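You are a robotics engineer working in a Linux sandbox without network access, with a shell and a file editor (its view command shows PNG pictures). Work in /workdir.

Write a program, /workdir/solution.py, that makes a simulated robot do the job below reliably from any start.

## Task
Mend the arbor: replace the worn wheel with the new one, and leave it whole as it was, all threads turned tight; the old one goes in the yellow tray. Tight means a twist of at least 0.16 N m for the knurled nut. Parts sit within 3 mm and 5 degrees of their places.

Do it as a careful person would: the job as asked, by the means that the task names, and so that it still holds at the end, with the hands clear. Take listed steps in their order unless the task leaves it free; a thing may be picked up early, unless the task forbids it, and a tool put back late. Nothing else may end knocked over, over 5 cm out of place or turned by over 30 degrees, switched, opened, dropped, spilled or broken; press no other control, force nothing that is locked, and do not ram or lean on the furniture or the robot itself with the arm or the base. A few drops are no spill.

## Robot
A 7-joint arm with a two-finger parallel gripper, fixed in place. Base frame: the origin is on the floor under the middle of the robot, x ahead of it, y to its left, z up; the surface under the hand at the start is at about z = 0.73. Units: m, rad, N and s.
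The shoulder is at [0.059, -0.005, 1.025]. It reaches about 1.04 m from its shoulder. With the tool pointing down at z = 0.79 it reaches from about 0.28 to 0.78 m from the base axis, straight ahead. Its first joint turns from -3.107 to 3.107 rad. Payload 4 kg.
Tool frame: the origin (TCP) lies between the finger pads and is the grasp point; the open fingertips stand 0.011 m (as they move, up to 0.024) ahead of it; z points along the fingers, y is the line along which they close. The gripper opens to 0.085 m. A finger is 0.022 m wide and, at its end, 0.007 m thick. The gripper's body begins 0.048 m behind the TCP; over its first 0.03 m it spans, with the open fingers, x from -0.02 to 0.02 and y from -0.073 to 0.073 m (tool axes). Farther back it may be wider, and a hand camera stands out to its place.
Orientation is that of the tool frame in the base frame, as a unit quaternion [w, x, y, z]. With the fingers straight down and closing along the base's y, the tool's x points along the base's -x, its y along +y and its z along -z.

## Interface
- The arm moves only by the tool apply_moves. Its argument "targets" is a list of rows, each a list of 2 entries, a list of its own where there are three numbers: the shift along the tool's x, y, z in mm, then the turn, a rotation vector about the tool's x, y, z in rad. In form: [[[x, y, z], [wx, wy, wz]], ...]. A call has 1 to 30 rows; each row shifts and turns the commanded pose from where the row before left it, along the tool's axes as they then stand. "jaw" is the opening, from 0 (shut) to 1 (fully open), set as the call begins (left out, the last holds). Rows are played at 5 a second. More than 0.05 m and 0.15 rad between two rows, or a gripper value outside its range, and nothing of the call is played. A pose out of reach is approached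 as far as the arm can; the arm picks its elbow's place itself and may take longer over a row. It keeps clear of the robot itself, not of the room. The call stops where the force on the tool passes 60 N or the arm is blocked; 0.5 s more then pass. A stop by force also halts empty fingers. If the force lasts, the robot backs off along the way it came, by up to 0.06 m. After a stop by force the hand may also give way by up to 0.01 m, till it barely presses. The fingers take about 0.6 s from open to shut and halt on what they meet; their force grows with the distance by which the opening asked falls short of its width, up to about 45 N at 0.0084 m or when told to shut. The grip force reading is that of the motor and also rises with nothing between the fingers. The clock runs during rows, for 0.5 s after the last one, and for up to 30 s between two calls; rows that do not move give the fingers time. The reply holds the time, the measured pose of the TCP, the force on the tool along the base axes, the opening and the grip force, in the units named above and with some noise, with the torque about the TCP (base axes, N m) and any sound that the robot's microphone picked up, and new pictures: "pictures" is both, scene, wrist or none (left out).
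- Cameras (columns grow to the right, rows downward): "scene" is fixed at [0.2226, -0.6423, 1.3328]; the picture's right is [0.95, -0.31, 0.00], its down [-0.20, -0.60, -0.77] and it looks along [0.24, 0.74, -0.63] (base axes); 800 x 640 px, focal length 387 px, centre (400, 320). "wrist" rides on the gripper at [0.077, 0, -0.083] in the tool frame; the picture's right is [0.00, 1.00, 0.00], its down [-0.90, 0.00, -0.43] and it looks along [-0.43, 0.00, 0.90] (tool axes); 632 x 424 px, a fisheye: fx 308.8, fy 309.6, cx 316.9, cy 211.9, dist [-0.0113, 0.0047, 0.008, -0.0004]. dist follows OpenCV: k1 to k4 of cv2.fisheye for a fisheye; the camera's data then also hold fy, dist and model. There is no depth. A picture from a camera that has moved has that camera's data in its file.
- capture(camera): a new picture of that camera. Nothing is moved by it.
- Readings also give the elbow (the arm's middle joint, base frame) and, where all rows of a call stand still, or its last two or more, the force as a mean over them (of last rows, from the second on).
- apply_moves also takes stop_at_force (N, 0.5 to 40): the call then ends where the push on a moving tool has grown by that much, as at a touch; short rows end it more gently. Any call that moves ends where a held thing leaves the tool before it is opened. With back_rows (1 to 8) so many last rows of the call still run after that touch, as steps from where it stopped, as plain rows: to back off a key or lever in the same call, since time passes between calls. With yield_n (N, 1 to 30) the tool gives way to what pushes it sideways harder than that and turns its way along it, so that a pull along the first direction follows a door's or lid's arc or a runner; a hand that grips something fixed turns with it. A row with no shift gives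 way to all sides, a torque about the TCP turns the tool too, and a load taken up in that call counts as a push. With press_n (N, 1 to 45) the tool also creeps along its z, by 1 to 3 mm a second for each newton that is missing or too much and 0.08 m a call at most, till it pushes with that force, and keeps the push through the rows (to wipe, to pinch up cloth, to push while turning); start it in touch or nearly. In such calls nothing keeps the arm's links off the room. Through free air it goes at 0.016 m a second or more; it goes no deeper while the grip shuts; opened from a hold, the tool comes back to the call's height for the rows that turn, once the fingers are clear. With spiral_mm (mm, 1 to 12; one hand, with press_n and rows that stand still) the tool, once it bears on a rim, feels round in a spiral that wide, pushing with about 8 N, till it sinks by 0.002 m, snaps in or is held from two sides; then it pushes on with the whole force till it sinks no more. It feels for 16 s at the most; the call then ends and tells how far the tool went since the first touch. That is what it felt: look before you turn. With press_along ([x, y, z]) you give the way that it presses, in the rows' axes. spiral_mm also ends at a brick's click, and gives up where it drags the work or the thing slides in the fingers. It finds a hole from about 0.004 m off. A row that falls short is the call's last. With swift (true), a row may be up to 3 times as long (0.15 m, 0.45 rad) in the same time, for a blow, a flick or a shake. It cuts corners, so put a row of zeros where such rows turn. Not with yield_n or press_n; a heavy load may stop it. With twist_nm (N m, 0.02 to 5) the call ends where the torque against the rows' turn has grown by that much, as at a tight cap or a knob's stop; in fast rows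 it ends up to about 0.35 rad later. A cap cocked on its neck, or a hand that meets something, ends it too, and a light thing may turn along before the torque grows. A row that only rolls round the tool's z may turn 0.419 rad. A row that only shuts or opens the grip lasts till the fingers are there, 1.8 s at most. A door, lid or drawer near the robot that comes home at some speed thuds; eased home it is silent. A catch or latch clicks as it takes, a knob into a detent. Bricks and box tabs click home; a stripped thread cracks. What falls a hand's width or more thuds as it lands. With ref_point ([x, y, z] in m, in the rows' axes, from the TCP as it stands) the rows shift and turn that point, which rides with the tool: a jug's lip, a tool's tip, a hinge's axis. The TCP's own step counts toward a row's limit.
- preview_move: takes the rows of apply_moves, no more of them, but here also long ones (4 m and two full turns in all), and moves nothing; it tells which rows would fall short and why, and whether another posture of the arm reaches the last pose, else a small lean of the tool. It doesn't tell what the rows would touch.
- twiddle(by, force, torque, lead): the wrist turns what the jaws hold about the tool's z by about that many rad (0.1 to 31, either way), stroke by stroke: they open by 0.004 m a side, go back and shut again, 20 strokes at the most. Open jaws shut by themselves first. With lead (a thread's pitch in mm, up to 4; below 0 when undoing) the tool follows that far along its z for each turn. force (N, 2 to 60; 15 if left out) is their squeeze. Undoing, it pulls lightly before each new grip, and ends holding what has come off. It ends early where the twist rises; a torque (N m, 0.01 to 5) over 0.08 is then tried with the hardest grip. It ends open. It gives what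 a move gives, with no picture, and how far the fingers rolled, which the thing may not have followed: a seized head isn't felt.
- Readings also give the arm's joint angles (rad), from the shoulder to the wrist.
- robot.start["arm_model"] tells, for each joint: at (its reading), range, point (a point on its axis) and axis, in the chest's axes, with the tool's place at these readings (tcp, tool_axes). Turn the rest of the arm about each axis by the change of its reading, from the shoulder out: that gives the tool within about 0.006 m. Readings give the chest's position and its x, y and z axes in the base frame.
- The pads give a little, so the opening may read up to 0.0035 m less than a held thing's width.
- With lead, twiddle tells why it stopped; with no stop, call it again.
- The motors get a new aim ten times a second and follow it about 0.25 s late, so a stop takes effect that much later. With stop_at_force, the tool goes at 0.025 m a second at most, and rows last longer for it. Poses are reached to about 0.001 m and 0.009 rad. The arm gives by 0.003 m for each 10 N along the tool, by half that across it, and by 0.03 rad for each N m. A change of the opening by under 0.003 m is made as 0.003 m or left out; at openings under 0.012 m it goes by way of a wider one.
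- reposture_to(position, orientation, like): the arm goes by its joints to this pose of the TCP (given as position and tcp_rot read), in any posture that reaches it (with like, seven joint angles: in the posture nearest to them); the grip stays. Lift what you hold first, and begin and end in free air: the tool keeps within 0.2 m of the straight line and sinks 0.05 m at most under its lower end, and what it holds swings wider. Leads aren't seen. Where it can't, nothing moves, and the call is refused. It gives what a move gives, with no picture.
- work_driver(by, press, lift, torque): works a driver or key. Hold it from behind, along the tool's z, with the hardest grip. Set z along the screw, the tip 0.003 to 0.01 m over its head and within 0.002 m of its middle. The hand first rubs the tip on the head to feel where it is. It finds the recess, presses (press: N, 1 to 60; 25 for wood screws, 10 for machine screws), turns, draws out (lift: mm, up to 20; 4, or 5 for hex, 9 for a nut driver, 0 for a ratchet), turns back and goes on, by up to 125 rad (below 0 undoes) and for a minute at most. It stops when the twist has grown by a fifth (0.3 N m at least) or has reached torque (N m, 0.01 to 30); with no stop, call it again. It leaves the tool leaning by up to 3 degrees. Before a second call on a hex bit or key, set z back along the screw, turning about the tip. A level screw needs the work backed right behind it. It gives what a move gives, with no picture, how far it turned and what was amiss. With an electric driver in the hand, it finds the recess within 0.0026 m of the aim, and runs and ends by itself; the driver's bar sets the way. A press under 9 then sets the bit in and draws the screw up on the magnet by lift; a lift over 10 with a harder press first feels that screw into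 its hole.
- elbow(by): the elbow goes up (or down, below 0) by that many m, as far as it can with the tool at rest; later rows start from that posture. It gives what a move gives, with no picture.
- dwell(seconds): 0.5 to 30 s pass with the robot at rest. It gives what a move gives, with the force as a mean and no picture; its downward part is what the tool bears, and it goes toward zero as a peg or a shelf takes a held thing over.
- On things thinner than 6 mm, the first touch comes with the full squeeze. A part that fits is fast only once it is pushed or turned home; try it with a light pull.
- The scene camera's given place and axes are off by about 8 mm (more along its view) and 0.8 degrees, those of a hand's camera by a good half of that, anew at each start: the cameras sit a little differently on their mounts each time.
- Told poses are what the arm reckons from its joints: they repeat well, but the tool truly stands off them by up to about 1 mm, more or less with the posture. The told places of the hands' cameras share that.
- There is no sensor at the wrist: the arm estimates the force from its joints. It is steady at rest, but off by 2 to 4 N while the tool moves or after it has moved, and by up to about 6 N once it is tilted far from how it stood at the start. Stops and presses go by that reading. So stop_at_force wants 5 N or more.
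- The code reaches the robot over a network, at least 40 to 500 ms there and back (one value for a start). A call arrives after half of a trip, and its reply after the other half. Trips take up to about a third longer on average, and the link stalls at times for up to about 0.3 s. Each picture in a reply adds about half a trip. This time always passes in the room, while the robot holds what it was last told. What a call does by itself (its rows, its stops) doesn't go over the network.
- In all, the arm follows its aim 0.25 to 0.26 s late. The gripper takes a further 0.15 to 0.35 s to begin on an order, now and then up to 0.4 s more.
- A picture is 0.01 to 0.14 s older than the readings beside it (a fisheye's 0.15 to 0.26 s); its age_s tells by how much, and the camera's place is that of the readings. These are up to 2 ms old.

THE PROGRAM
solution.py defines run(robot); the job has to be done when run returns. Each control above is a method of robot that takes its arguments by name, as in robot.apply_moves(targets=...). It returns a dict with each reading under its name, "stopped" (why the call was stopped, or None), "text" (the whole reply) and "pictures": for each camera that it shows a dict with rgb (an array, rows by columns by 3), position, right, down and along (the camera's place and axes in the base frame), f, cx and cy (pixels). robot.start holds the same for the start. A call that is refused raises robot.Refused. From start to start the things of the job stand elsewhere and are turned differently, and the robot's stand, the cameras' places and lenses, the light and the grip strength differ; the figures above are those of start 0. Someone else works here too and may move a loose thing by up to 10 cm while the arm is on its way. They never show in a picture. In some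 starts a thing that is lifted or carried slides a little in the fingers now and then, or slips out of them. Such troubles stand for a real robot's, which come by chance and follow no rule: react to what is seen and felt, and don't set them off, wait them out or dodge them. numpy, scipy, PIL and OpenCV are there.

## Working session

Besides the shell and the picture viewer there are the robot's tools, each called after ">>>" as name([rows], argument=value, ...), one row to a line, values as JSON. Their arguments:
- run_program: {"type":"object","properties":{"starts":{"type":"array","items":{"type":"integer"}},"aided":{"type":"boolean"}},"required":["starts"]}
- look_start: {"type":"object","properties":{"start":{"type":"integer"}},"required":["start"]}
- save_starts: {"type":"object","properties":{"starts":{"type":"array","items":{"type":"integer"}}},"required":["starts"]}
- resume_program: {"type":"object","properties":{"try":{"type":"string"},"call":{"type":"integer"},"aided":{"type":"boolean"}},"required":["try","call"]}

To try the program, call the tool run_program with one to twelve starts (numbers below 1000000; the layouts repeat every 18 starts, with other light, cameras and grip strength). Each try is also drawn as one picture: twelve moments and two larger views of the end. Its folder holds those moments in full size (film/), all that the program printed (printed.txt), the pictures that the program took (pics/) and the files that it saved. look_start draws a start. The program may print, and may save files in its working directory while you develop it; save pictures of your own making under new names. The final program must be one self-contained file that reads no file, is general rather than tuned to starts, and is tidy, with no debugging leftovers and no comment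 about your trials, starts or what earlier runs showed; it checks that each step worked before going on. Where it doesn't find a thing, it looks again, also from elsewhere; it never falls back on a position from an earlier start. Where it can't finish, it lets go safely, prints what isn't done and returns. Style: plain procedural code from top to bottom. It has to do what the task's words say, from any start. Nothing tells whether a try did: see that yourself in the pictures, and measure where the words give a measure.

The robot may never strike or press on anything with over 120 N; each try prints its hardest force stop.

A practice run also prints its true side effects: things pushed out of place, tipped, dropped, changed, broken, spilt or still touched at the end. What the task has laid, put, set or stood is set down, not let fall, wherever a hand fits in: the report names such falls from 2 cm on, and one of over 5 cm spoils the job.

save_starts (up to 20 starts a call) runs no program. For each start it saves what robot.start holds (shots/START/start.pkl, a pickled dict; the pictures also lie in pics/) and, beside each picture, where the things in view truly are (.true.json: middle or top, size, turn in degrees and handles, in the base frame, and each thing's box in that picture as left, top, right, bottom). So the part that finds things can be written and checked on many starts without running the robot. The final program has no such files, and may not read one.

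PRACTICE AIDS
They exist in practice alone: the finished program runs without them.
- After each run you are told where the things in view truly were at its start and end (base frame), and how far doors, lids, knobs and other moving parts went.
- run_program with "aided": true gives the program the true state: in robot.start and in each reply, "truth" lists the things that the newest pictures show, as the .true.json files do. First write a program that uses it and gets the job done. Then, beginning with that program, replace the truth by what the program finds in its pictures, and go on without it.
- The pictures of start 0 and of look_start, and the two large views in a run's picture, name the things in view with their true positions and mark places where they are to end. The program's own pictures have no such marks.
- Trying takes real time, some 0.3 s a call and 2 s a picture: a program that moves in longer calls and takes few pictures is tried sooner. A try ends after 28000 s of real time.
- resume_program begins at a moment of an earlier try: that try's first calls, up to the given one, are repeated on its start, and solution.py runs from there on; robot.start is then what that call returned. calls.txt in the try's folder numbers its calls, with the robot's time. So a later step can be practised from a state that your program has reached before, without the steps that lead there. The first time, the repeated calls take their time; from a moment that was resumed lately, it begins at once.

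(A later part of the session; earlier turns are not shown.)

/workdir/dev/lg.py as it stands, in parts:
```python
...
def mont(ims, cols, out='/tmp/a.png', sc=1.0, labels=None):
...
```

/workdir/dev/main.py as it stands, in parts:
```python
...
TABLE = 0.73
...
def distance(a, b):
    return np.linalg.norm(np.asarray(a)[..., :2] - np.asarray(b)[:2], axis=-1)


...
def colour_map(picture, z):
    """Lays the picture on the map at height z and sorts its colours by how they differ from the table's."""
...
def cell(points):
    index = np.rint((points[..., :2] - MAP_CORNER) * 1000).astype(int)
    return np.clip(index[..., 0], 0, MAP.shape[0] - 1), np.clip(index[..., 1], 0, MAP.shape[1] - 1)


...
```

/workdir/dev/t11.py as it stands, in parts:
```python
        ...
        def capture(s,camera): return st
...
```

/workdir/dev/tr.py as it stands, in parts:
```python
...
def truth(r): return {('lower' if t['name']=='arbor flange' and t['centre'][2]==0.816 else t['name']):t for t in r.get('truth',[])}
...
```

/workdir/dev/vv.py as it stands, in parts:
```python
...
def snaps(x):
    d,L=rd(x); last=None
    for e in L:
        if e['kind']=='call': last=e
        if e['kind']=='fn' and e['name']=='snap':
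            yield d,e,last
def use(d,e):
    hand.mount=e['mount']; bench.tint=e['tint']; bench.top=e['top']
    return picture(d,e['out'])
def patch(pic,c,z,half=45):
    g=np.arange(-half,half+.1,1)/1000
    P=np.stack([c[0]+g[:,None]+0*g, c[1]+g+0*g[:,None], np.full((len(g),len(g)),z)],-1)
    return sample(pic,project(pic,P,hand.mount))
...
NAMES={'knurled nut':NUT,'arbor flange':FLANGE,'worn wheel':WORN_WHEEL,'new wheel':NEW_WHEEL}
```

```bash
cd /workdir; ls; ls dev; cat dev/build.sh dev/devlog.py dev/resume.py dev/ed.py dev/t9.py dev/tr.py dev/vv.py dev/lg.py; ls tries | tail -30
```

```text
dev
pics
runs
shots
solution.py
start0
base.py
base2.py
build.sh
cal0.py
col.py
devlog.py
ed.py
lg.py
main.py
mont.py
resume.py
t1.py
t10.py
t11.py
t2.py
t3.py
t4.py
t5.py
t6.py
t7.py
t8.py
t9.py
tr.py
v1.py
v2.py
vis0.py
vv.py
#!/bin/bash
cd /workdir/dev; cat main.py devlog.py "$@" > ../solution.py; python3 -c "import ast;ast.parse(open('/workdir/solution.py').read())"


# ---------------------------------------------------------------- DEV
import pickle as _pk, traceback as _tb, sys as _sys
_LOG = []
_N = SimpleNamespace(call=0)
def _slim(v):
    if isinstance(v, dict): return {k: _slim(x) for k, x in v.items() if k not in ("rgb", "image")}
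    if isinstance(v, (list, tuple)): return [_slim(x) for x in v]
    if isinstance(v, SimpleNamespace): return v.name
    if callable(v): return getattr(v, "__name__", "fn")
    return v
class _Proxy:
    def __init__(self, robot): self._r = robot; self.start = robot.start; self.Refused = robot.Refused
    def __getattr__(self, name):
        def call(**kw):
            chain = []; f = _sys._getframe(1)
            while f:
                if f.f_code.co_name in _FUNCS: chain.append(f.f_code.co_name)
                f = f.f_back
            r = getattr(self._r, name)(**kw); _N.call += 1
            for p in (r.get("pictures") or {}).values(): p["call"] = _N.call
            _LOG.append(dict(kind="call", n=_N.call, name=name, kw=kw, reply=_slim(dict(r)), chain=chain[::-1], part=_slim(getattr(hand, "part", None))))
            return r
        return call
_FUNCS = {k for k, v in list(globals().items()) if callable(v) and getattr(v, "__globals__", None) is globals() and not k.startswith("_")}
def _wrap(name):
    f = globals()[name]
    def g(*a, **k):
        try: out = f(*a, **k)
        except Mishap as e:
            _LOG.append(dict(kind="mishap", name=name, n=_N.call, text=str(e))); raise
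        _LOG.append(dict(kind="fn", name=name, n=_N.call, args=_slim(a), kw=k, out=_slim(out), mount=hand.mount.copy(), tint=bench.tint, top=bench.top.copy(), offset=hand.offset.copy(), pitch=hand.pitch))
        return out
    globals()[name] = g
for _n in ("fit", "spot_part", "spot_arbor", "tray_outline", "check_grip", "plan_grip", "stack_height", "lower", "take_off", "put_on", "tighten", "stow_worn_wheel", "measure_arbor", "snap", "set_down", "take_stock"):
    _wrap(_n)
_run = run
def run(robot):
    try:
        _run(_Proxy(robot))
        if "_after" in globals(): _after(hand.robot)
    except Exception:
        print(_tb.format_exc()[-1500:])
    finally:
        _pk.dump(_LOG, open("log.pkl", "wb"))
# usage: resume.py RUN CALL body.py  -> solution.py that restores the state of that moment and runs body(robot)
import sys, subprocess
from tr import *
d,L=rd(sys.argv[1]); n=int(sys.argv[2])
fn=[e for e in L if e['kind']=='fn' and e['n']<=n][-1]
call=[e for e in L if e['kind']=='call' and e['n']==n][0]
places={}
for e in L:
    if e['kind']=='call' and e['n']<=n:
        for k,t in truth(e['reply']).items():
            key={'knurled nut':'nut','arbor flange':'flange','worn wheel':'worn wheel','new wheel':'new wheel','yellow tray':'tray'}.get(k)
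            if key: places[key]=list(t.get('centre',t.get('top')))[:2]
pre=f'''
def _restore(robot):
    hand.robot, hand.reply, hand.shoulder, hand.mount = robot, robot.start, np.array([0.059,0,1.025]), np.array({fn['mount'].tolist()})
    hand.aim = attitude()
    part = {{p.name:p for p in (NUT,FLANGE,WORN_WHEEL,NEW_WHEEL)}}.get({call['part']!r})
    set_held(part, {fn['offset'].tolist()} if part else (0,0,0), {float(fn['pitch'])} if part else 0.0)
    bench.tint, bench.top, bench.stack = {tuple(float(x) for x in fn['tint'])}, np.array({fn['top'].tolist()}), None
    bench.places, bench.blocked = {{k:np.array(v) for k,v in {places}.items()}}, []
def _run(robot):
    _restore(robot); body(robot)
'''
open('/tmp/extra.py','w').write(pre+open(sys.argv[3]).read())
subprocess.run(['/workdir/dev/build.sh','/tmp/extra.py'])
class Ed:
    def __init__(s,f='/workdir/dev/main.py'): s.f=f; s.s=open(f).read()
    def __call__(s,a,b):
        assert s.s.count(a)==1,(s.s.count(a),a)
        s.s=s.s.replace(a,b)
    def fn(s,name,new):
        i=s.s.index(f'\ndef {name}(')+1
        j=s.s.find('\n\n\n',i); j=len(s.s)-1 if j<0 else j
        s.s=s.s[:i]+new.strip('\n')+s.s[j:]
    def save(s): open(s.f,'w').write(s.s)
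# summary of a batch: final tilts, mishaps, where slipped parts landed, twist
from vv import *
for dd in sorted(glob.glob(f'/workdir/runs/{sys.argv[1]}_start*')):
    d,L=rd(dd.split('/')[-1]); T={}; out=[]; pend=[]; last=None; tw=[]; seen=set()
    for i,e in enumerate(L):
        if e['kind']=='call':
            t=truth(e['reply']) if e['name']=='capture' else {}; T.update(t)
            for k in list(pend):
                if k in t: out.append(f"->{k}{t[k]['centre']}/{t[k]['tilt']}"); pend.remove(k)
            if e['name']!='capture': last=e
            if 'tighten' in e['chain'] and e['name']=='apply_moves' and e['chain'][-2]=='roll' and len(e['kw']['targets']) in(6,12) and 'twist_nm' not in e['kw'] and e['reply']['width']<.03: tw.append(e['reply']['wrist_torque'][2])
        if e['kind']=='mishap' and e['n'] not in seen:
            seen.add(e['n']); out.append(f"[{e['n']} {e['text'][:40]}]")
            if 'slipped' in e['text']:
                pend.append([k for k,p in NAMES.items() if p.name==last['part']][0]); out.append(f"at{R(last['reply']['position'],3)} {'>'.join(last['chain'][2:-2])}")
    print(dd[-9:],'tilts',[T[k]['tilt'] for k in NAMES if k in T],'Tz',tw[-3:],*out)
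import pickle, sys, glob, numpy as np, json
from PIL import Image
FILES={}
def rd(x):
    d=sorted(glob.glob(f'/workdir/runs/*_start{x}'))[-1] if '_' not in str(x) else glob.glob(f'/workdir/runs/{x}')[0]
    L=pickle.load(open(d+'/log.pkl','rb'))
    calls=[e['n'] for e in L if e['kind']=='call' and 'wrist' in (e['reply'].get('pictures') or {})]
    files=sorted(glob.glob(d+'/pics/*_wrist.png'),key=lambda f:int(f.split('/')[-1].split('_')[0]))
    FILES[d]=dict(zip(calls[::-1],files[::-1]))
    return d, L
def picture(d,p):
    import cv2
    p=dict(p); p['rgb']=np.array(Image.open(FILES[d][p['call']]).convert('RGB'))
    p['image']=cv2.GaussianBlur(p['rgb'].astype(np.float32),(0,0),0.8); p['image']=np.dstack([p['image'],p['image'].std(-1)]); return p
def truth(r): return {('lower' if t['name']=='arbor flange' and t['centre'][2]==0.816 else t['name']):t for t in r.get('truth',[])}
def R(x,n=4): return np.round(np.array(x,float),n).tolist()
def line(e):
    if e['kind']=='call':
        r=e['reply']; kw={k:(round(v,3) if isinstance(v,float) else v) for k,v in e['kw'].items() if k!='targets'}
        ch='>'.join(c for c in e['chain'][1:] if c not in('retry','play'))[-46:]
        if 'position' not in r:
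            return f"{e['n']} SNAP {ch} "+' '.join(f"{k[:6]}{t['centre']}/{t['tilt']}" for k,t in truth(r).items() if k in('knurled nut','arbor flange','new wheel','worn wheel'))
        return f"{e['n']} {r['time_s']:.0f}s {ch} x{len(e['kw'].get('targets',[]))} {kw or ''} p{R(r['position'])} F{R(r['contact_force'],0)} Tz{r['wrist_torque'][2]} w{r['width']} {(r['stopped'] or '')[:70]}"
    if e['kind']=='mishap': return f"   !! {e['name']}: {e['text']}"
    if e['name']=='fit': return f"   fit {e['args'][0]} n{len(e['args'][1])} {R(e['out'][0][:5])} q{e['out'][1]:.2f}"+(f" mount{R(e['out'][0][5:]*1000,1)}" if e['args'][0]=='arbor' else '')
    if e['name']=='check_grip': return f"   check_grip {e['out']} {R(e['offset']*1000,1)} {e['pitch']:.3f}"
    if e['name'] in('snap','lower'): return None
    return f"   {e['name']} {e['out']}"
if __name__=='__main__':
    d,L=rd(sys.argv[1]); a,b=int(sys.argv[2]),int(sys.argv[3])
    for e in L:
        if a<=e['n']<=b and line(e): print(line(e))
from tr import *
from lg import mont
import main as m
from main import *
hand.shoulder=np.array([.06,0,1.025])
def snaps(x):
    d,L=rd(x); last=None
    for e in L:
        if e['kind']=='call': last=e
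        if e['kind']=='fn' and e['name']=='snap':
            yield d,e,last
def use(d,e):
    hand.mount=e['mount']; bench.tint=e['tint']; bench.top=e['top']
    return picture(d,e['out'])
def patch(pic,c,z,half=45):
    g=np.arange(-half,half+.1,1)/1000
    P=np.stack([c[0]+g[:,None]+0*g, c[1]+g+0*g[:,None], np.full((len(g),len(g)),z)],-1)
    return sample(pic,project(pic,P,hand.mount))
def draw(pic,part,state,sc=3,half=60):
    uv=outline(pic,arc_points(part.arcs),state)
    c=((uv.min(0)+uv.max(0))/2).round().astype(int)
    im=cv2.getRectSubPix(pic['rgb'],(2*half+1,2*half+1),(float(c[0]),float(c[1])))
    im=cv2.resize(im,None,fx=sc,fy=sc,interpolation=cv2.INTER_CUBIC)
    for p in (uv-c+half+.5)*sc-.5: cv2.circle(im,(int(round(p[0])),int(round(p[1]))),1,(0,255,255),-1)
    return im
NAMES={'knurled nut':NUT,'arbor flange':FLANGE,'worn wheel':WORN_WHEEL,'new wheel':NEW_WHEEL}
import pickle, glob, cv2, numpy as np
from PIL import Image, ImageDraw
def load(d):
    L = pickle.load(open(d + '/log.pkl', 'rb'))
    for t, r in L:
        for c in r.get('pictures', {}).values():
            if c['rgb'].ndim < 3: c['rgb'] = cv2.imdecode(c['rgb'], 1)
    return L
def mont(ims, cols, out='/tmp/a.png', sc=1.0, labels=None):
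    ims = [np.asarray(i) for i in ims]
    ims = [np.dstack([i]*3) if i.ndim == 2 else i for i in ims]
    ims = [Image.fromarray(np.clip(i,0,255).astype(np.uint8)) for i in ims]
    if sc != 1: ims = [i.resize((int(i.width*sc), int(i.height*sc)), Image.BICUBIC) for i in ims]
    W = max(i.width for i in ims); H = max(i.height for i in ims)
    m = Image.new('RGB', (W*cols, H*((len(ims)+cols-1)//cols)))
    for k, i in enumerate(ims):
        if labels: ImageDraw.Draw(i).text((3,3), str(labels[k]), fill=(255,255,0))
        m.paste(i, ((k%cols)*W, (k//cols)*H))
    m.save(out)ls: cannot access 'tries': No such file or directory
```

```bash
cd /workdir; cp dev/main.py solution.py; cp dev/main.py dev/main_v1.py; ls runs | tail -20
```

```text
012_start59
012_start60
012_start61
012_start62
012_start63
012_start64
012_start65
016_start1003
016_start1009
016_start1012
016_start1021
016_start1022
016_start1023
016_start1024
016_start1039
016_start1042
016_start1044
016_start14
016_start8
017_start56
```

>>> run_program(starts=[2000,2001,2002,2003,2004,2005,2006,2007,2008,2009,2010,2011])

```text
start 2000: the program ran to its end; ended at 562 s after 283 calls; force stops 0; side effects: none; picture: runs/018_start2000/film.png
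truly, at the start (base frame, m): arbor middle [0.699, -0.155, 0.796], turned -115.0 degrees; new wheel middle [0.526, 0.139, 0.747], turned -26.0 degrees; arbor flange middle [0.699, -0.155, 0.844], turned -115.0 degrees; knurled nut middle [0.699, -0.155, 0.857], turned -115.0 degrees; worn wheel middle [0.699, -0.155, 0.83], turned -115.0 degrees; tray top [0.584, -0.398, 0.734], turned -71.0 degrees; wheel board middle [0.541, 0.127, 0.74], turned -121.0 degrees
truly, at the end (base frame, m): arbor middle [0.699, -0.155, 0.796], turned -115.0 degrees; new wheel middle [0.7, -0.155, 0.83], turned 32.0 degrees; arbor flange middle [0.7, -0.155, 0.844], turned -29.0 degrees; knurled nut middle [0.699, -0.155, 0.857], turned -131.0 degrees; worn wheel middle [0.584, -0.398, 0.742], turned -87.0 degrees; tray top [0.584, -0.398, 0.734], turned -71.0 degrees; yellow tray middle [0.584, -0.398, 0.745], turned -71.0 degrees
Done: the new wheel is on, the nut is tight and the worn wheel is in the tray.

start 2001: the program ran to its end; ended at 584 s after 271 calls; force stops 0; side effects: none; picture: runs/018_start2001/film.png
truly, at the start (base frame, m): arbor middle [0.63, 0.034, 0.796], turned -57.0 degrees; new wheel middle [0.576, 0.208, 0.747], turned -44.0 degrees; arbor flange middle [0.63, 0.034, 0.844], turned -57.0 degrees; knurled nut middle [0.63, 0.034, 0.857], turned -57.0 degrees; worn wheel middle [0.63, 0.034, 0.83], turned -57.0 degrees; tray top [0.498, -0.195, 0.734], turned -85.0 degrees; wheel board middle [0.534, 0.234, 0.74], turned -88.0 degrees; black plug middle [0.605, 0.479, 0.737], turned 90.0 degrees; black plug middle [0.605, 0.515, 0.737], turned 90.0 degrees; red plug middle [0.605, 0.536, 0.737], turned 90.0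 degrees; red plug middle [0.605, 0.572, 0.737], turned 90.0 degrees; black hose middle [0.711, 0.497, 0.734]
truly, at the end (base frame, m): arbor middle [0.63, 0.034, 0.796], turned -57.0 degrees; new wheel middle [0.63, 0.034, 0.83], turned 12.0 degrees; arbor flange middle [0.63, 0.034, 0.844], turned 32.0 degrees; knurled nut middle [0.63, 0.034, 0.857], turned -73.0 degrees; worn wheel middle [0.499, -0.195, 0.742], turned -62.0 degrees; tray top [0.498, -0.195, 0.734], turned -85.0 degrees; yellow tray middle [0.498, -0.195, 0.745], turned -85.0 degrees
Done: the new wheel is on, the nut is tight and the worn wheel is in the tray.

start 2002: the program ran to its end; ended at 564 s after 279 calls; force stops 0; side effects: none; picture: runs/018_start2002/film.png
truly, at the start (base frame, m): arbor middle [0.675, -0.137, 0.796], turned -61.0 degrees; new wheel middle [0.778, 0.06, 0.746], turned -127.0 degrees; arbor flange middle [0.675, -0.137, 0.844], turned -61.0 degrees; knurled nut middle [0.675, -0.137, 0.857], turned -61.0 degrees; worn wheel middle [0.675, -0.137, 0.83], turned -61.0 degrees; tray top [0.7, -0.359, 0.734], turned -93.0 degrees
truly, at the end (base frame, m): arbor middle [0.675, -0.137, 0.796], turned -61.0 degrees; new wheel middle [0.674, -0.137, 0.83], turned -89.0 degrees; arbor flange middle [0.674, -0.137, 0.844], turned 33.0 degrees; knurled nut middle [0.675, -0.137, 0.857], turned -89.0 degrees; worn wheel middle [0.7, -0.36, 0.742], turned -50.0 degrees; tray top [0.7, -0.359, 0.734], turned -93.0 degrees; yellow tray middle [0.7, -0.359, 0.745], turned -93.0 degrees
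Trying again: the worn wheel slipped out of the fingers.
Done: the new wheel is on, the nut is tight and the worn wheel is in the tray.

start 2003: the program ran to its end; ended at 512 s after 249 calls; force stops 0; side effects: none; picture: runs/018_start2003/film.png
truly, at the start (base frame, m): arbor middle [0.666, 0.065, 0.796], turned -104.0 degrees; new wheel middle [0.55, 0.191, 0.747], turned -97.0 degrees; arbor flange middle [0.666, 0.065, 0.844], turned -104.0 degrees; knurled nut middle [0.666, 0.065, 0.857], turned -104.0 degrees; worn wheel middle [0.666, 0.065, 0.83], turned -104.0 degrees; tray top [0.62, -0.144, 0.734], turned -103.0 degrees; yellow tray middle [0.62, -0.144, 0.745], turned -103.0 degrees
truly, at the end (base frame, m): arbor middle [0.666, 0.064, 0.796], turned -104.0 degrees; new wheel middle [0.667, 0.065, 0.83], turned -23.0 degrees; arbor flange middle [0.666, 0.064, 0.844], turned -14.0 degrees; knurled nut middle [0.51, 0.047, 0.737], turned -160.0 degrees; worn wheel middle [0.622, -0.144, 0.742], turned -123.0 degrees; tray top [0.621, -0.144, 0.734], turned -103.0 degrees; yellow tray middle [0.621, -0.144, 0.745], turned -103.0 degrees; wheel board middle [0.606, 0.268, 0.74], turned -100.0 degrees
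Trying again: the nut slipped out of the fingers.
Trying again: the nut's thread has not caught.
Trying again: the nut's thread has not caught.
Trying again: the nut's thread has not caught.
Trying again: the nut's thread has not caught.
Trying again: the nut's thread has not caught.
Stopped: the nut's thread has not caught. Not done: put the nut on, tighten the nut, check the tray.

start 2004: the program ran to its end; ended at 551 s after 276 calls; force stops 0; side effects: none; picture: runs/018_start2004/film.png
truly, at the start (base frame, m): arbor middle [0.672, -0.092, 0.796], turned -136.0 degrees; new wheel middle [0.745, 0.061, 0.747], turned 90.0 degrees; arbor flange middle [0.672, -0.092, 0.844], turned -136.0 degrees; knurled nut middle [0.672, -0.092, 0.857], turned -136.0 degrees; worn wheel middle [0.672, -0.092, 0.83], turned -136.0 degrees; tray top [0.659, -0.346, 0.734], turned -74.0 degrees; yellow tray middle [0.659, -0.346, 0.745], turned -74.0 degrees
truly, at the end (base frame, m): arbor middle [0.673, -0.092, 0.796], turned -136.0 degrees; new wheel middle [0.673, -0.092, 0.83], turned 166.0 degrees; arbor flange middle [0.673, -0.092, 0.844], turned -47.0 degrees; knurled nut middle [0.673, -0.092, 0.857], turned -146.0 degrees; worn wheel middle [0.659, -0.346, 0.742], turned -112.0 degrees; tray top [0.66, -0.347, 0.734], turned -74.0 degrees; yellow tray middle [0.66, -0.347, 0.745], turned -74.0 degrees
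Done: the new wheel is on, the nut is tight and the worn wheel is in the tray.

start 2005: the program ran to its end; ended at 534 s after 277 calls; force stops 0; side effects: none; picture: runs/018_start2005/film.png
truly, at the start (base frame, m): arbor middle [0.633, -0.15, 0.796], turned -95.0 degrees; new wheel middle [0.588, 0.052, 0.747], turned -20.0 degrees; arbor flange middle [0.633, -0.15, 0.844], turned -95.0 degrees; knurled nut middle [0.633, -0.15, 0.857], turned -95.0 degrees; worn wheel middle [0.633, -0.15, 0.83], turned -95.0 degrees; tray top [0.546, -0.331, 0.734], turned -91.0 degrees; wheel board middle [0.621, 0.134, 0.74], turned -76.0 degrees; yellow tray middle [0.546, -0.331, 0.745], turned -91.0 degrees; end stop middle [0.825, -0.095, 0.752], turned -103.0 degrees
truly, at the end (base frame, m): arbor middle [0.633, -0.15, 0.796], turned -95.0 degrees; new wheel middle [0.632, -0.15, 0.83], turned 50.0 degrees; arbor flange middle [0.632, -0.15, 0.844], turned -2.0 degrees; knurled nut middle [0.633, -0.15, 0.857], turned -120.0 degrees; worn wheel middle [0.547, -0.331, 0.742], turned -80.0 degrees; tray top [0.546, -0.331, 0.734], turned -91.0 degrees; yellow tray middle [0.546, -0.331, 0.745], turned -91.0 degrees
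Trying again: the flange slipped out of the fingers.
Done: the new wheel is on, the nut is tight and the worn wheel is in the tray.

start 2006: the program ran to its end; ended at 605 s after 292 calls; force stops 0; side effects: none; picture: runs/018_start2006/film.png
truly, at the start (base frame, m): arbor middle [0.541, -0.136, 0.796], turned -77.0 degrees; new wheel middle [0.492, 0.004, 0.747], turned 6.0 degrees; arbor flange middle [0.541, -0.136, 0.844], turned -77.0 degrees; knurled nut middle [0.541, -0.136, 0.857], turned -77.0 degrees; worn wheel middle [0.541, -0.136, 0.83], turned -77.0 degrees; tray top [0.547, -0.339, 0.734], turned -90.0 degrees; wheel board middle [0.492, 0.098, 0.74], turned -76.0 degrees
truly, at the end (base frame, m): arbor middle [0.541, -0.136, 0.796], turned -77.0 degrees; new wheel middle [0.542, -0.136, 0.83], turned 62.0 degrees; arbor flange middle [0.542, -0.136, 0.844], turned 13.0 degrees; knurled nut middle [0.541, -0.136, 0.857], turned -92.0 degrees; worn wheel middle [0.547, -0.338, 0.742], turned -61.0 degrees; tray top [0.548, -0.34, 0.734], turned -90.0 degrees; yellow tray middle [0.548, -0.34, 0.745], turned -90.0 degrees; end stop middle [0.775, -0.145, 0.752], turned -103.0 degrees
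Done: the new wheel is on, the nut is tight and the worn wheel is in the tray.

start 2007: the program ran to its end; ended at 603 s after 299 calls; force stops 0; side effects: none; picture: runs/018_start2007/film.png
truly, at the start (base frame, m): arbor middle [0.765, -0.058, 0.796], turned -43.0 degrees; new wheel middle [0.7, 0.225, 0.747], turned 178.0 degrees; arbor flange middle [0.765, -0.058, 0.844], turned -43.0 degrees; knurled nut middle [0.765, -0.058, 0.857], turned -43.0 degrees; worn wheel middle [0.765, -0.058, 0.83], turned -43.0 degrees; tray top [0.676, -0.287, 0.734], turned -72.0 degrees
truly, at the end (base frame, m): arbor middle [0.765, -0.058, 0.796], turned -43.0 degrees; new wheel middle [0.765, -0.059, 0.83], turned -149.0 degrees; arbor flange middle [0.764, -0.059, 0.844], turned 45.0 degrees; knurled nut middle [0.765, -0.058, 0.857], turned -50.0 degrees; worn wheel middle [0.675, -0.287, 0.742], turned -20.0 degrees; tray top [0.676, -0.287, 0.734], turned -72.0 degrees; yellow tray middle [0.676, -0.287, 0.745], turned -72.0 degrees
Trying again: the fingers did not close on the new wheel.
Trying again: the nut slipped out of the fingers.
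Done: the new wheel is on, the nut is tight and the worn wheel is in the tray.

start 2008: the program ran to its end; ended at 539 s after 262 calls; force stops 0; side effects: none; picture: runs/018_start2008/film.png
truly, at the start (base frame, m): arbor middle [0.729, 0.103, 0.796], turned -88.0 degrees; new wheel middle [0.528, 0.225, 0.747], turned -116.0 degrees; arbor flange middle [0.729, 0.103, 0.844], turned -88.0 degrees; knurled nut middle [0.729, 0.103, 0.857], turned -88.0 degrees; worn wheel middle [0.729, 0.103, 0.83], turned -88.0 degrees; tray top [0.623, -0.146, 0.734], turned -123.0 degrees; wheel board middle [0.595, 0.285, 0.74], turned -90.0 degrees
truly, at the end (base frame, m): arbor middle [0.729, 0.103, 0.796], turned -88.0 degrees; new wheel middle [0.729, 0.103, 0.83], turned -43.0 degrees; arbor flange middle [0.729, 0.103, 0.844], turned 1.0 degrees; knurled nut middle [0.729, 0.103, 0.857], turned -95.0 degrees; worn wheel middle [0.623, -0.147, 0.742], turned -129.0 degrees; tray top [0.624, -0.147, 0.734], turned -123.0 degrees; yellow tray middle [0.624, -0.147, 0.745], turned -123.0 degrees
Done: the new wheel is on, the nut is tight and the worn wheel is in the tray.

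start 2009: the program ran to its end; ended at 518 s after 264 calls; force stops 0; side effects: none; picture: runs/018_start2009/film.png
truly, at the start (base frame, m): arbor middle [0.545, -0.018, 0.796], turned -31.0 degrees; new wheel middle [0.537, 0.206, 0.747], turned -143.0 degrees; arbor flange middle [0.545, -0.018, 0.844], turned -31.0 degrees; knurled nut middle [0.545, -0.018, 0.857], turned -31.0 degrees; worn wheel middle [0.545, -0.018, 0.83], turned -31.0 degrees; tray top [0.622, -0.252, 0.734], turned -93.0 degrees; yellow tray middle [0.622, -0.252, 0.745], turned -93.0 degrees; end stop middle [0.825, -0.045, 0.752], turned -103.0 degrees; wheel board middle [0.58, 0.213, 0.74], turned -72.0 degrees
truly, at the end (base frame, m): arbor middle [0.545, -0.018, 0.796], turned -31.0 degrees; new wheel middle [0.545, -0.018, 0.83], turned -85.0 degrees; arbor flange middle [0.545, -0.017, 0.844], turned 59.0 degrees; knurled nut middle [0.545, -0.018, 0.857], turned -132.0 degrees; worn wheel middle [0.622, -0.25, 0.742], turned -26.0 degrees; tray top [0.622, -0.252, 0.734], turned -93.0 degrees; yellow tray middle [0.622, -0.252, 0.745], turned -93.0 degrees; end stop middle [0.825, -0.045, 0.752], turned -103.0 degrees
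Done: the new wheel is on, the nut is tight and the worn wheel is in the tray.

start 2010: the program ran to its end; ended at 592 s after 291 calls; force stops 0; side effects: none; picture: runs/018_start2010/film.png
truly, at the start (base frame, m): arbor middle [0.489, -0.005, 0.796], turned -109.0 degrees; arbor flange middle [0.489, -0.005, 0.816], turned -109.0 degrees; new wheel middle [0.564, 0.206, 0.747], turned 133.0 degrees; arbor flange middle [0.489, -0.005, 0.844], turned -109.0 degrees; knurled nut middle [0.489, -0.005, 0.857], turned -109.0 degrees; worn wheel middle [0.489, -0.005, 0.83], turned -109.0 degrees; tray top [0.605, -0.225, 0.734], turned -92.0 degrees; wheel board middle [0.611, 0.261, 0.74], turned -88.0 degrees; black plug middle [0.656, 0.479, 0.737], turned 90.0 degrees
truly, at the end (base frame, m): arbor middle [0.489, -0.005, 0.796], turned -109.0 degrees; new wheel middle [0.489, -0.005, 0.83], turned -161.0 degrees; arbor flange middle [0.49, -0.005, 0.844], turned -13.0 degrees; knurled nut middle [0.489, -0.005, 0.857], turned 106.0 degrees; worn wheel middle [0.605, -0.223, 0.742], turned -110.0 degrees; tray top [0.605, -0.225, 0.734], turned -92.0 degrees; yellow tray middle [0.605, -0.225, 0.745], turned -92.0 degrees
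Trying again: the fingers did not close on the flange.
Done: the new wheel is on, the nut is tight and the worn wheel is in the tray.

start 2011: the program ran to its end; ended at 548 s after 261 calls; force stops 0; side effects: none; picture: runs/018_start2011/film.png
truly, at the start (base frame, m): arbor middle [0.74, 0.005, 0.796], turned -47.0 degrees; new wheel middle [0.66, 0.232, 0.747], turned -159.0 degrees; arbor flange middle [0.74, 0.005, 0.844], turned -47.0 degrees; knurled nut middle [0.74, 0.005, 0.857], turned -47.0 degrees; worn wheel middle [0.74, 0.005, 0.83], turned -47.0 degrees; tray top [0.753, -0.187, 0.734], turned -123.0 degrees; yellow tray middle [0.753, -0.187, 0.745], turned -123.0 degrees
truly, at the end (base frame, m): arbor middle [0.74, 0.005, 0.796], turned -47.0 degrees; new wheel middle [0.74, 0.005, 0.83], turned -65.0 degrees; arbor flange middle [0.74, 0.005, 0.844], turned 43.0 degrees; knurled nut middle [0.74, 0.005, 0.857], turned -75.0 degrees; worn wheel middle [0.753, -0.186, 0.742], turned -81.0 degrees; tray top [0.753, -0.187, 0.734], turned -123.0 degrees; yellow tray middle [0.753, -0.187, 0.745], turned -123.0 degrees
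Done: the new wheel is on, the nut is tight and the worn wheel is in the tray.
```

View /workdir/runs/018_start2003/film.png

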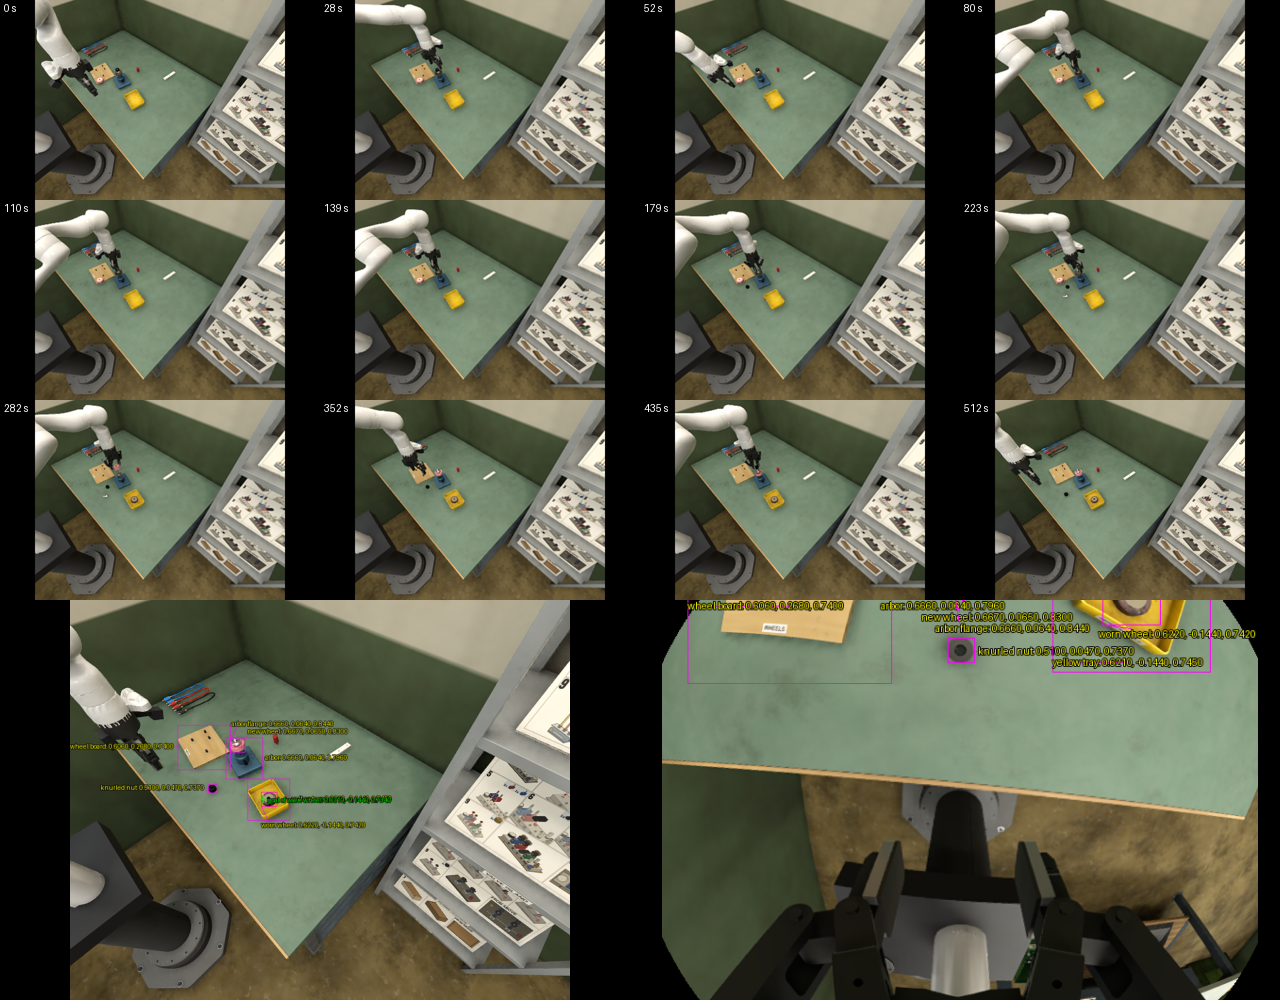

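```bash
cd /workdir/runs/018_start2003; ls; ls pics | wc -l; cut -c1-200 calls.txt | sed -n 195,250p
```

```text
calls.txt
film
film.png
pics
printed.txt
solution.py
62
195 391.8 s apply_moves
196 393.9 s apply_moves
197 400.6 s apply_moves
198 401.5 s apply_moves
199 402.6 s apply_moves
200 403.7 s apply_moves
201 410.6 s apply_moves
202 411.5 s apply_moves
203 411.7 s capture
204 412.9 s apply_moves
205 414.0 s apply_moves
206 416.3 s apply_moves
207 423.0 s apply_moves
208 423.9 s apply_moves
209 425.1 s apply_moves
210 426.2 s apply_moves
211 433.0 s apply_moves
212 433.9 s apply_moves
213 434.1 s capture
214 435.4 s apply_moves
215 436.5 s apply_moves
216 438.8 s apply_moves
217 445.6 s apply_moves
218 446.4 s apply_moves
219 447.6 s apply_moves
220 448.8 s apply_moves
221 455.5 s apply_moves
222 456.4 s apply_moves
223 456.6 s capture
224 457.8 s apply_moves
225 458.9 s apply_moves
226 461.2 s apply_moves
227 467.9 s apply_moves
228 468.8 s apply_moves
229 469.9 s apply_moves
230 471.0 s apply_moves
231 477.7 s apply_moves
232 478.6 s apply_moves
233 478.8 s capture
234 480.0 s apply_moves
235 481.1 s apply_moves
236 483.2 s apply_moves
237 489.9 s apply_moves
238 490.8 s apply_moves
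239 491.9 s apply_moves
240 493.2 s apply_moves
241 497.7 s apply_moves
242 497.9 s capture
243 499.4 s apply_moves
244 501.0 s apply_moves
245 505.4 s apply_moves
246 506.7 s apply_moves
247 508.6 s apply_moves
248 509.9 s apply_moves
249 511.6 s apply_moves
```

```bash
cd /workdir; cat > solution.py <<'EOF'
def run(robot):
    r = robot.capture(camera="wrist")
    for t in r.get("truth", []):
        if "nut" in t["name"] or "flange" in t["name"]: print(t)
    print(robot.start["position"], robot.start["width"])
EOF
```

```text
(no output)
```

>>> resume_program(try="018_start2003", call=202, aided=true)

```text
start 2003: the program ran to its end; ended at 412 s after 1 calls; force stops 0; side effects: ga nut is still touched; picture: runs/019_start2003/film.png
truly, at the start (base frame, m): arbor middle [0.666, 0.065, 0.796], turned -104.0 degrees; new wheel middle [0.55, 0.191, 0.747], turned -97.0 degrees; arbor flange middle [0.666, 0.065, 0.844], turned -104.0 degrees; knurled nut middle [0.666, 0.065, 0.857], turned -104.0 degrees; worn wheel middle [0.666, 0.065, 0.83], turned -104.0 degrees; tray top [0.62, -0.144, 0.734], turned -103.0 degrees; yellow tray middle [0.62, -0.144, 0.745], turned -103.0 degrees
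truly, at the end (base frame, m): arbor middle [0.666, 0.064, 0.796], turned -104.0 degrees; new wheel middle [0.667, 0.065, 0.83], turned -23.0 degrees; arbor flange middle [0.666, 0.064, 0.844], turned -14.0 degrees; knurled nut middle [0.667, 0.066, 0.884], turned -70.0 degrees; worn wheel middle [0.622, -0.144, 0.742], turned -123.0 degrees; tray top [0.621, -0.144, 0.734], turned -103.0 degrees; end stop middle [0.825, 0.055, 0.752], turned -103.0 degrees; wheel board middle [0.606, 0.268, 0.74], turned -100.0 degrees; yellow tray middle [0.621, -0.144, 0.745], turned -103.0 degrees; spacer bar middle [0.965, -0.165, 0.734], turned -5.0 degrees
{'name': 'arbor flange', 'centre': [0.666, 0.064, 0.844], 'size': [0.034, 0.034, 0.012], 'yaw': -14.0, 'tilt': 0, 'foot_top_z': [0.838, 0.85]}
{'name': 'knurled nut', 'centre': [0.667, 0.066, 0.884], 'size': [0.028, 0.028, 0.014], 'yaw': -70.0, 'tilt': 179, 'foot_top_z': [0.877, 0.891]}
[0.6668, 0.0666, 0.9055] 0.0271
```

```bash
cd /workdir; sed -n '/^def body/,$p' runs/017_start56/solution.py; cat runs/017_start56/printed.txt | head -40; cd dev; python3 tr.py 016_start1023 66 100 | cut -c1-200; for r in 009 012 016; do python3 t9.py $r | grep slipped | cut -c1-330; done
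```

```text
def body(robot):
    for part,name in ((FLANGE,"arbor flange"),(NUT,"knurled nut")):
        c=bench.places[part.name]; views(robot,c)
        d=c-bench.top[:2]; yaw=np.arctan2(d[1],d[0])+np.pi/2
        yaw=bearing(c)+(yaw-bearing(c)+np.pi/2)%np.pi-np.pi/2
        try:
            quarter(robot,part,name,yaw); quarter(robot,part,name,yaw,0.0,0.8)
        except Mishap as m: print(m)
    pick_up(NEW_WHEEL); park(); c=bench.places["new wheel"]; views(robot,c)
    d=c[:2]-bench.top[:2]; yaw=np.arctan2(d[1],d[0])+np.pi/2
    yaw=bearing(c)+(yaw-bearing(c)+np.pi/2)%np.pi-np.pi/2
    quarter(robot,NEW_WHEEL,"new wheel",yaw); quarter(robot,NEW_WHEEL,"new wheel",yaw,0.0,0.8)
arbor flange False 0.747 [-0.1 -0. ] [0.597, -0.054, 0.747] 90 -45.0
arbor flange False 0.7423 [-0.1  0. ] [0.595, -0.056, 0.736] 180 28.0
knurled nut False 0.7434 [-0.24 -0.  ] [0.543, -0.118, 0.744] 90 166.0
knurled nut False 0.7451 [-0.24  0.  ] [0.544, -0.115, 0.737] 180 -179.0
new wheel False 0.7541 [-0.4  0. ] [0.503, -0.204, 0.756] 90 -166.0
new wheel False 0.7536 [-0.43 -0.  ] [0.502, -0.197, 0.738] 180 149.0
66 158s run>take_off>lift_off>unscrew>roll x14  p[0.6505, -0.0433, 0.8875] F[-1.0, -1.0, -0.0] Tz0.06 w0.0396 
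67 159s run>take_off>lift_off>unscrew>go x2  p[0.6495, -0.0438, 0.8845] F[1.0, -2.0, 3.0] Tz0.07 w0.0396 
68 161s run>take_off>lift_off>unscrew>grip>set_opening x1 {'jaw': 0.0} p[0.6495, -0.0439, 0.8845] F[1.0, -0.0, 2.0] Tz0.03 w0.0272 
69 166s run>take_off>lift_off>unscrew>roll x14  p[0.65, -0.0436, 0.8893] F[-1.0, 0.0, -1.0] Tz0.1 w0.0272 
70 167s run>take_off>lift_off>go x4 {'stop_at_force': 20} p[0.6497, -0.044, 0.9036] F[0.0, -1.0, -3.0] Tz-0.15 w0.0272 
71 170s run>take_off>park>set_down>travel>go x19  p[0.559, -0.0377, 0.9022] F[-0.0, -1.0, -1.0] Tz0.11 w0.0 stopped in row 11: the held thing left the tool; the commanded pose is
   !! set_down: the nut slipped out of the fingers
   !! take_off: the nut slipped out of the fingers
72 171s ake_off>is_on_spindle>stack_height>set_opening x1 {'jaw': 0.212} p[0.5592, -0.0377, 0.9024] F[-0.0, -1.0, 0.0] Tz0.05 w0.018 
73 173s >take_off>is_on_spindle>stack_height>travel>go x4  p[0.6495, -0.0438, 0.9] F[-0.0, 1.0, 1.0] Tz-0.04 w0.018 
74 176s n>take_off>is_on_spindle>stack_height>lower>go x21 {'stop_at_force': 7} p[0.6495, -0.0439, 0.874] F[-1.0, 1.0, 2.0] Tz0.17 w0.018 stopped in row 12: the force on the tool changed by as much as
75 177s n>take_off>is_on_spindle>stack_height>lower>go x13 {'stop_at_force': 7} p[0.6497, -0.0439, 0.874] F[-1.0, 1.0, 1.0] Tz0.16 w0.018 stopped in row 3: the force on the tool changed by as much as 
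76 178s run>take_off>is_on_spindle>stack_height>go x2  p[0.6499, -0.044, 0.8767] F[-1.0, 1.0, 1.0] Tz0.13 w0.018 
   stack_height 0.8498
   stack_height 0.8498
   take_off None
   stack_height 0.8498
77 179s run>take_off>free_place>look>rise>go x2  p[0.6498, -0.0433, 0.9004] F[-0.0, 1.0, 2.0] Tz-0.01 w0.018 
78 181s run>take_off>free_place>look>set_opening x1 {'jaw': 1.0} p[0.6498, -0.0433, 0.9003] F[-0.0, 1.0, 2.0] Tz0.0 w0.0853 
79 184s run>take_off>free_place>look>travel>go x9  p[0.4462, -0.0286, 0.9008] F[1.0, 0.0, 1.0] Tz0.04 w0.0853 
80 SNAP run>take_off>free_place>look>snap new wh[0.517, 0.224, 0.747]/0 arbor [0.651, -0.043, 0.844]/0 knurle[0.583, -0.035, 0.744]/90 worn w[0.651, -0.043, 0.83]/0
   stack_height 0.8498
81 186s >take_off>lift_off>reach_for_stack>set_opening x1 {'jaw': 0.541} p[0.4465, -0.0285, 0.9007] F[1.0, 0.0, 1.0] Tz0.02 w0.046 
82 188s un>take_off>lift_off>reach_for_stack>travel>go x7  p[0.6499, -0.043, 0.8994] F[1.0, 2.0, -1.0] Tz0.08 w0.046 
83 189s un>take_off>lift_off>reach_for_stack>travel>go x2  p[0.6496, -0.044, 0.8819] F[0.0, -0.0, 0.0] Tz0.15 w0.046 
84 191s run>take_off>lift_off>reach_for_stack>lower>go x8 {'stop_at_force': 7} p[0.65, -0.0436, 0.8633] F[1.0, -0.0, 0.0] Tz0.06 w0.046 
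85 193s run>take_off>lift_off>grip>set_opening x1 {'jaw': 0.0} p[0.65, -0.0432, 0.8634] F[-0.0, -0.0, 1.0] Tz0.01 w0.0335 
86 195s run>take_off>lift_off>go x9 {'stop_at_force': 20} p[0.6498, -0.0438, 0.9017] F[1.0, 0.0, -2.0] Tz-0.11 w0.0335 
87 197s run>take_off>park>set_down>travel>go x6  p[0.4902, -0.0319, 0.9018] F[0.0, -1.0, -1.0] Tz0.01 w0.0335 
88 199s run>take_off>park>set_down>travel>go x4  p[0.4896, -0.0309, 0.8001] F[-1.0, -1.0, -3.0] Tz0.02 w0.0335 
89 203s run>take_off>park>set_down>lower>go x21 {'stop_at_force': 7} p[0.4902, -0.0315, 0.7551] F[-1.0, -1.0, 1.0] Tz0.19 w0.0335 stopped in row 18: the force on the tool changed by as much as was ask
90 204s run>take_off>park>set_down>release>set_opening x1 {'jaw': 0.529} p[0.4904, -0.0315, 0.7551] F[-1.0, -1.0, 1.0] Tz0.19 w0.0448 
91 206s run>take_off>park>set_down>rise>go x6  p[0.4898, -0.032, 0.9009] F[-0.0, 1.0, -1.0] Tz-0.1 w0.0448 
   set_down None
92 208s ake_off>is_on_spindle>stack_height>set_opening x1 {'jaw': 0.212} p[0.4899, -0.032, 0.9007] F[-0.0, 1.0, -1.0] Tz-0.09 w0.018 
93 210s >take_off>is_on_spindle>stack_height>travel>go x6  p[0.6503, -0.0436, 0.9011] F[-1.0, 1.0, 1.0] Tz-0.14 w0.0176 
94 214s n>take_off>is_on_spindle>stack_height>lower>go x22 {'stop_at_force': 7} p[0.6499, -0.0429, 0.862] F[-1.0, 0.0, 2.0] Tz-0.08 w0.018 stopped in row 16: the force on the tool changed by as much a
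95 215s n>take_off>is_on_spindle>stack_height>lower>go x9 {'stop_at_force': 7} p[0.6501, -0.0431, 0.862] F[-1.0, 0.0, 2.0] Tz0.07 w0.0176 stopped in row 3: the force on the tool changed by as much as 
96 216s run>take_off>is_on_spindle>stack_height>go x2  p[0.6502, -0.0436, 0.8651] F[-1.0, 2.0, -1.0] Tz-0.09 w0.0176 
   stack_height 0.8378
   take_off None
   stack_height 0.8378
   stack_height 0.8378
97 217s run>take_off>lift_off>reach_for_stack>rise>go x3  p[0.6502, -0.0435, 0.9002] F[-3.0, 2.0, 1.0] Tz-0.02 w0.0176 
98 219s >take_off>lift_off>reach_for_stack>set_opening x1 {'jaw': 0.753} p[0.6503, -0.0433, 0.9004] F[-3.0, 2.0, 1.0] Tz-0.02 w0.0643 
99 220s un>take_off>lift_off>reach_for_stack>travel>go x2  p[0.6502, -0.0433, 0.9004] F[-3.0, 2.0, 1.0] Tz-0.01 w0.0643 
100 221s un>take_off>lift_off>reach_for_stack>travel>go x2  p[0.6496, -0.0441, 0.8692] F[-1.0, -2.0, 0.0] Tz0.0 w0.0643 
9_start45 tilts [0, 90, 0, 0] Tz [] [90 the flange slipped out of the fingers] at[0.59, -0.129, 0.902] retry>take_off>park>set_down>travel ->arbor flange[0.589, -0.124, 0.736]/0 [153 the flange slipped out of the fingers] at[0.748, -0.066, 0.902] retry>put_on>slide_on>travel ->arbor flange[1.243, -3.455, 0.017]/90 [180 the flang
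9_start53 tilts [180, 0, 0, 0] Tz [] [68 the nut slipped out of the fingers] at[0.524, 0.064, 0.903] retry>take_off>park>look>travel ->knurled nut[0.572, 0.206, 0.746]/180 [123 the new wheel slipped out of the fingers] at[0.496, 0.216, 0.899] retry>put_on>slide_on>travel>rise ->new wheel[0.48, 0.12, 0.738]/0 [177 the flange has 
2_start58 tilts [0, 0, 0, 0] Tz [0.19, 0.69, 0.37] [127 the new wheel is not where it was seen] [165 the flange slipped out of the fingers] at[0.538, -0.18, 0.801] retry>put_on>pick_up ->arbor flange[0.534, -0.188, 0.736]/0 [208 the nut slipped out of the fingers] at[0.525, -0.101, 0.804] retry>put_on>pick_up ->knurled nut[0.541
2_start59 tilts [0, 0, 0, 0] Tz [0.09, 0.36, 0.35] [71 the nut slipped out of the fingers] at[0.529, 0.049, 0.904] retry>take_off>park>set_down>travel ->knurled nut[0.537, 0.049, 0.737]/0 [86 the flange slipped out of the fingers] at[0.665, 0.064, 0.899] retry>take_off>lift_off ->arbor flange[0.666, 0.064, 0.844]/0
2_start61 tilts [0, 0, 0, 0] Tz [-0.02, 0.5, 0.42] [185 the nut slipped out of the fingers] at[0.568, -0.132, 0.903] retry>put_on>slide_on>travel ->knurled nut[0.556, -0.136, 0.737]/0
start1009 tilts [0, 0, 0, 0] Tz [0.5, 0.18, 0.3] [161 the flange slipped out of the fingers] at[0.582, -0.163, 0.8] retry>put_on>pick_up ->arbor flange[0.579, -0.171, 0.736]/0
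start1022 tilts [0, 0, 0, 0] Tz [-0.03, 0.32, 0.26] [132 the new wheel slipped out of the fingers] at[0.524, 0.209, 0.808] retry>put_on>pick_up ->new wheel[0.524, 0.206, 0.747]/0 [144 the new wheel is not where it was seen]
start1023 tilts [90, 0, 0, 0] Tz [] [71 the nut slipped out of the fingers] at[0.559, -0.038, 0.902] retry>take_off>park>set_down>travel ->knurled nut[0.583, -0.035, 0.744]/90 [192 the nut is nowhere to be seen] [214 the nut is nowhere to be seen] [238 the nut is nowhere to be seen] [260 the nut is nowhere to be seen] [284 the n
```

```bash
cd /workdir/dev; sed -n '/^def views/,/^def body/p' ../runs/017_start56/solution.py; sed -n '/^def quarter/,/^def /p' ../runs/017_start56/solution.py | head -30; cat > t12.py <<'EOF'
from vv import *
ims=[];labs=[]
for run in sys.argv[1:]:
  k=0
  for d,e,last in snaps(run):
    T=truth(last['reply'])
    for name,part in NAMES.items():
        if name in T and 60<T[name]['tilt']<120:
            c=np.array(T[name]['centre']); pic=use(d,e)
            off=distance(pic['position'],c); h=pic['position'][2]-c[2]
            if off>0.12 or k>7: continue
            k+=1
            col=colour_map(pic,TABLE+part.radius); i,j=cell(c)
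            ims.append(cv2.resize(patch(pic,c,TABLE+part.radius)[...,:3],None,fx=2,fy=2))
            cut=lambda m:m[i-45:i+46,j-45:j+46]*255
            ims.append(cv2.resize(np.dstack([cut(col['ground']),cut(col['dark']|col['pink']|col['brown']),cut(col['pale'])]),None,fx=2,fy=2,interpolation=0))
            labs+=[f"{last['n']} {name} {off:.2f}/{h:.2f}",'']
mont(ims,8,labels=labs)
EOF
python3 t12.py 017_start56 016_start1023
```

```text
def views(robot,c):
    for z,dx in ((safe_height()+0.03,0),(safe_height()+0.13,0.08)): look(np.array(c[:2])+[0,dx],z)
    travel(at(c,0.815),bearing(c)); snap()
def quarter(robot,part,name,yaw,a=-0.6,b=0.95):
    t=true(robot,name); c=np.array(t["centre"]); edge=45<t["tilt"]<135
    ax=frame(yaw,a); tcp=c-ax[:,2]*(part.depth-part.height/2)+(0 if edge else 0.005)*UP
    travel(tcp-0.05*ax[:,2],yaw,a); set_opening(2*part.radius+0.012)
    s=go(tcp,yaw,a,step=0.004,stop_at_force=7); grip(part)
    set_held(part,tool_axes().T@(c-position())*[1,0,1],0)
    go(at(c,0.79)); go(at(c,0.79),yaw,b); z=lower(TABLE+0.005)
    ax=tool_axes(); release(part); go(position()-0.05*ax[:,2]); rise()
    views(robot,c); t=true(robot,name); print(name,s,round(z,4),np.round(attitude(),2),t["centre"],t["tilt"],t["yaw"])
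def body(robot):
def quarter(robot,part,name,yaw,a=-0.6,b=0.95):
    t=true(robot,name); c=np.array(t["centre"]); edge=45<t["tilt"]<135
    ax=frame(yaw,a); tcp=c-ax[:,2]*(part.depth-part.height/2)+(0 if edge else 0.005)*UP
    travel(tcp-0.05*ax[:,2],yaw,a); set_opening(2*part.radius+0.012)
    s=go(tcp,yaw,a,step=0.004,stop_at_force=7); grip(part)
    set_held(part,tool_axes().T@(c-position())*[1,0,1],0)
    go(at(c,0.79)); go(at(c,0.79),yaw,b); z=lower(TABLE+0.005)
    ax=tool_axes(); release(part); go(position()-0.05*ax[:,2]); rise()
    views(robot,c); t=true(robot,name); print(name,s,round(z,4),np.round(attitude(),2),t["centre"],t["tilt"],t["yaw"])
def body(robot):
```

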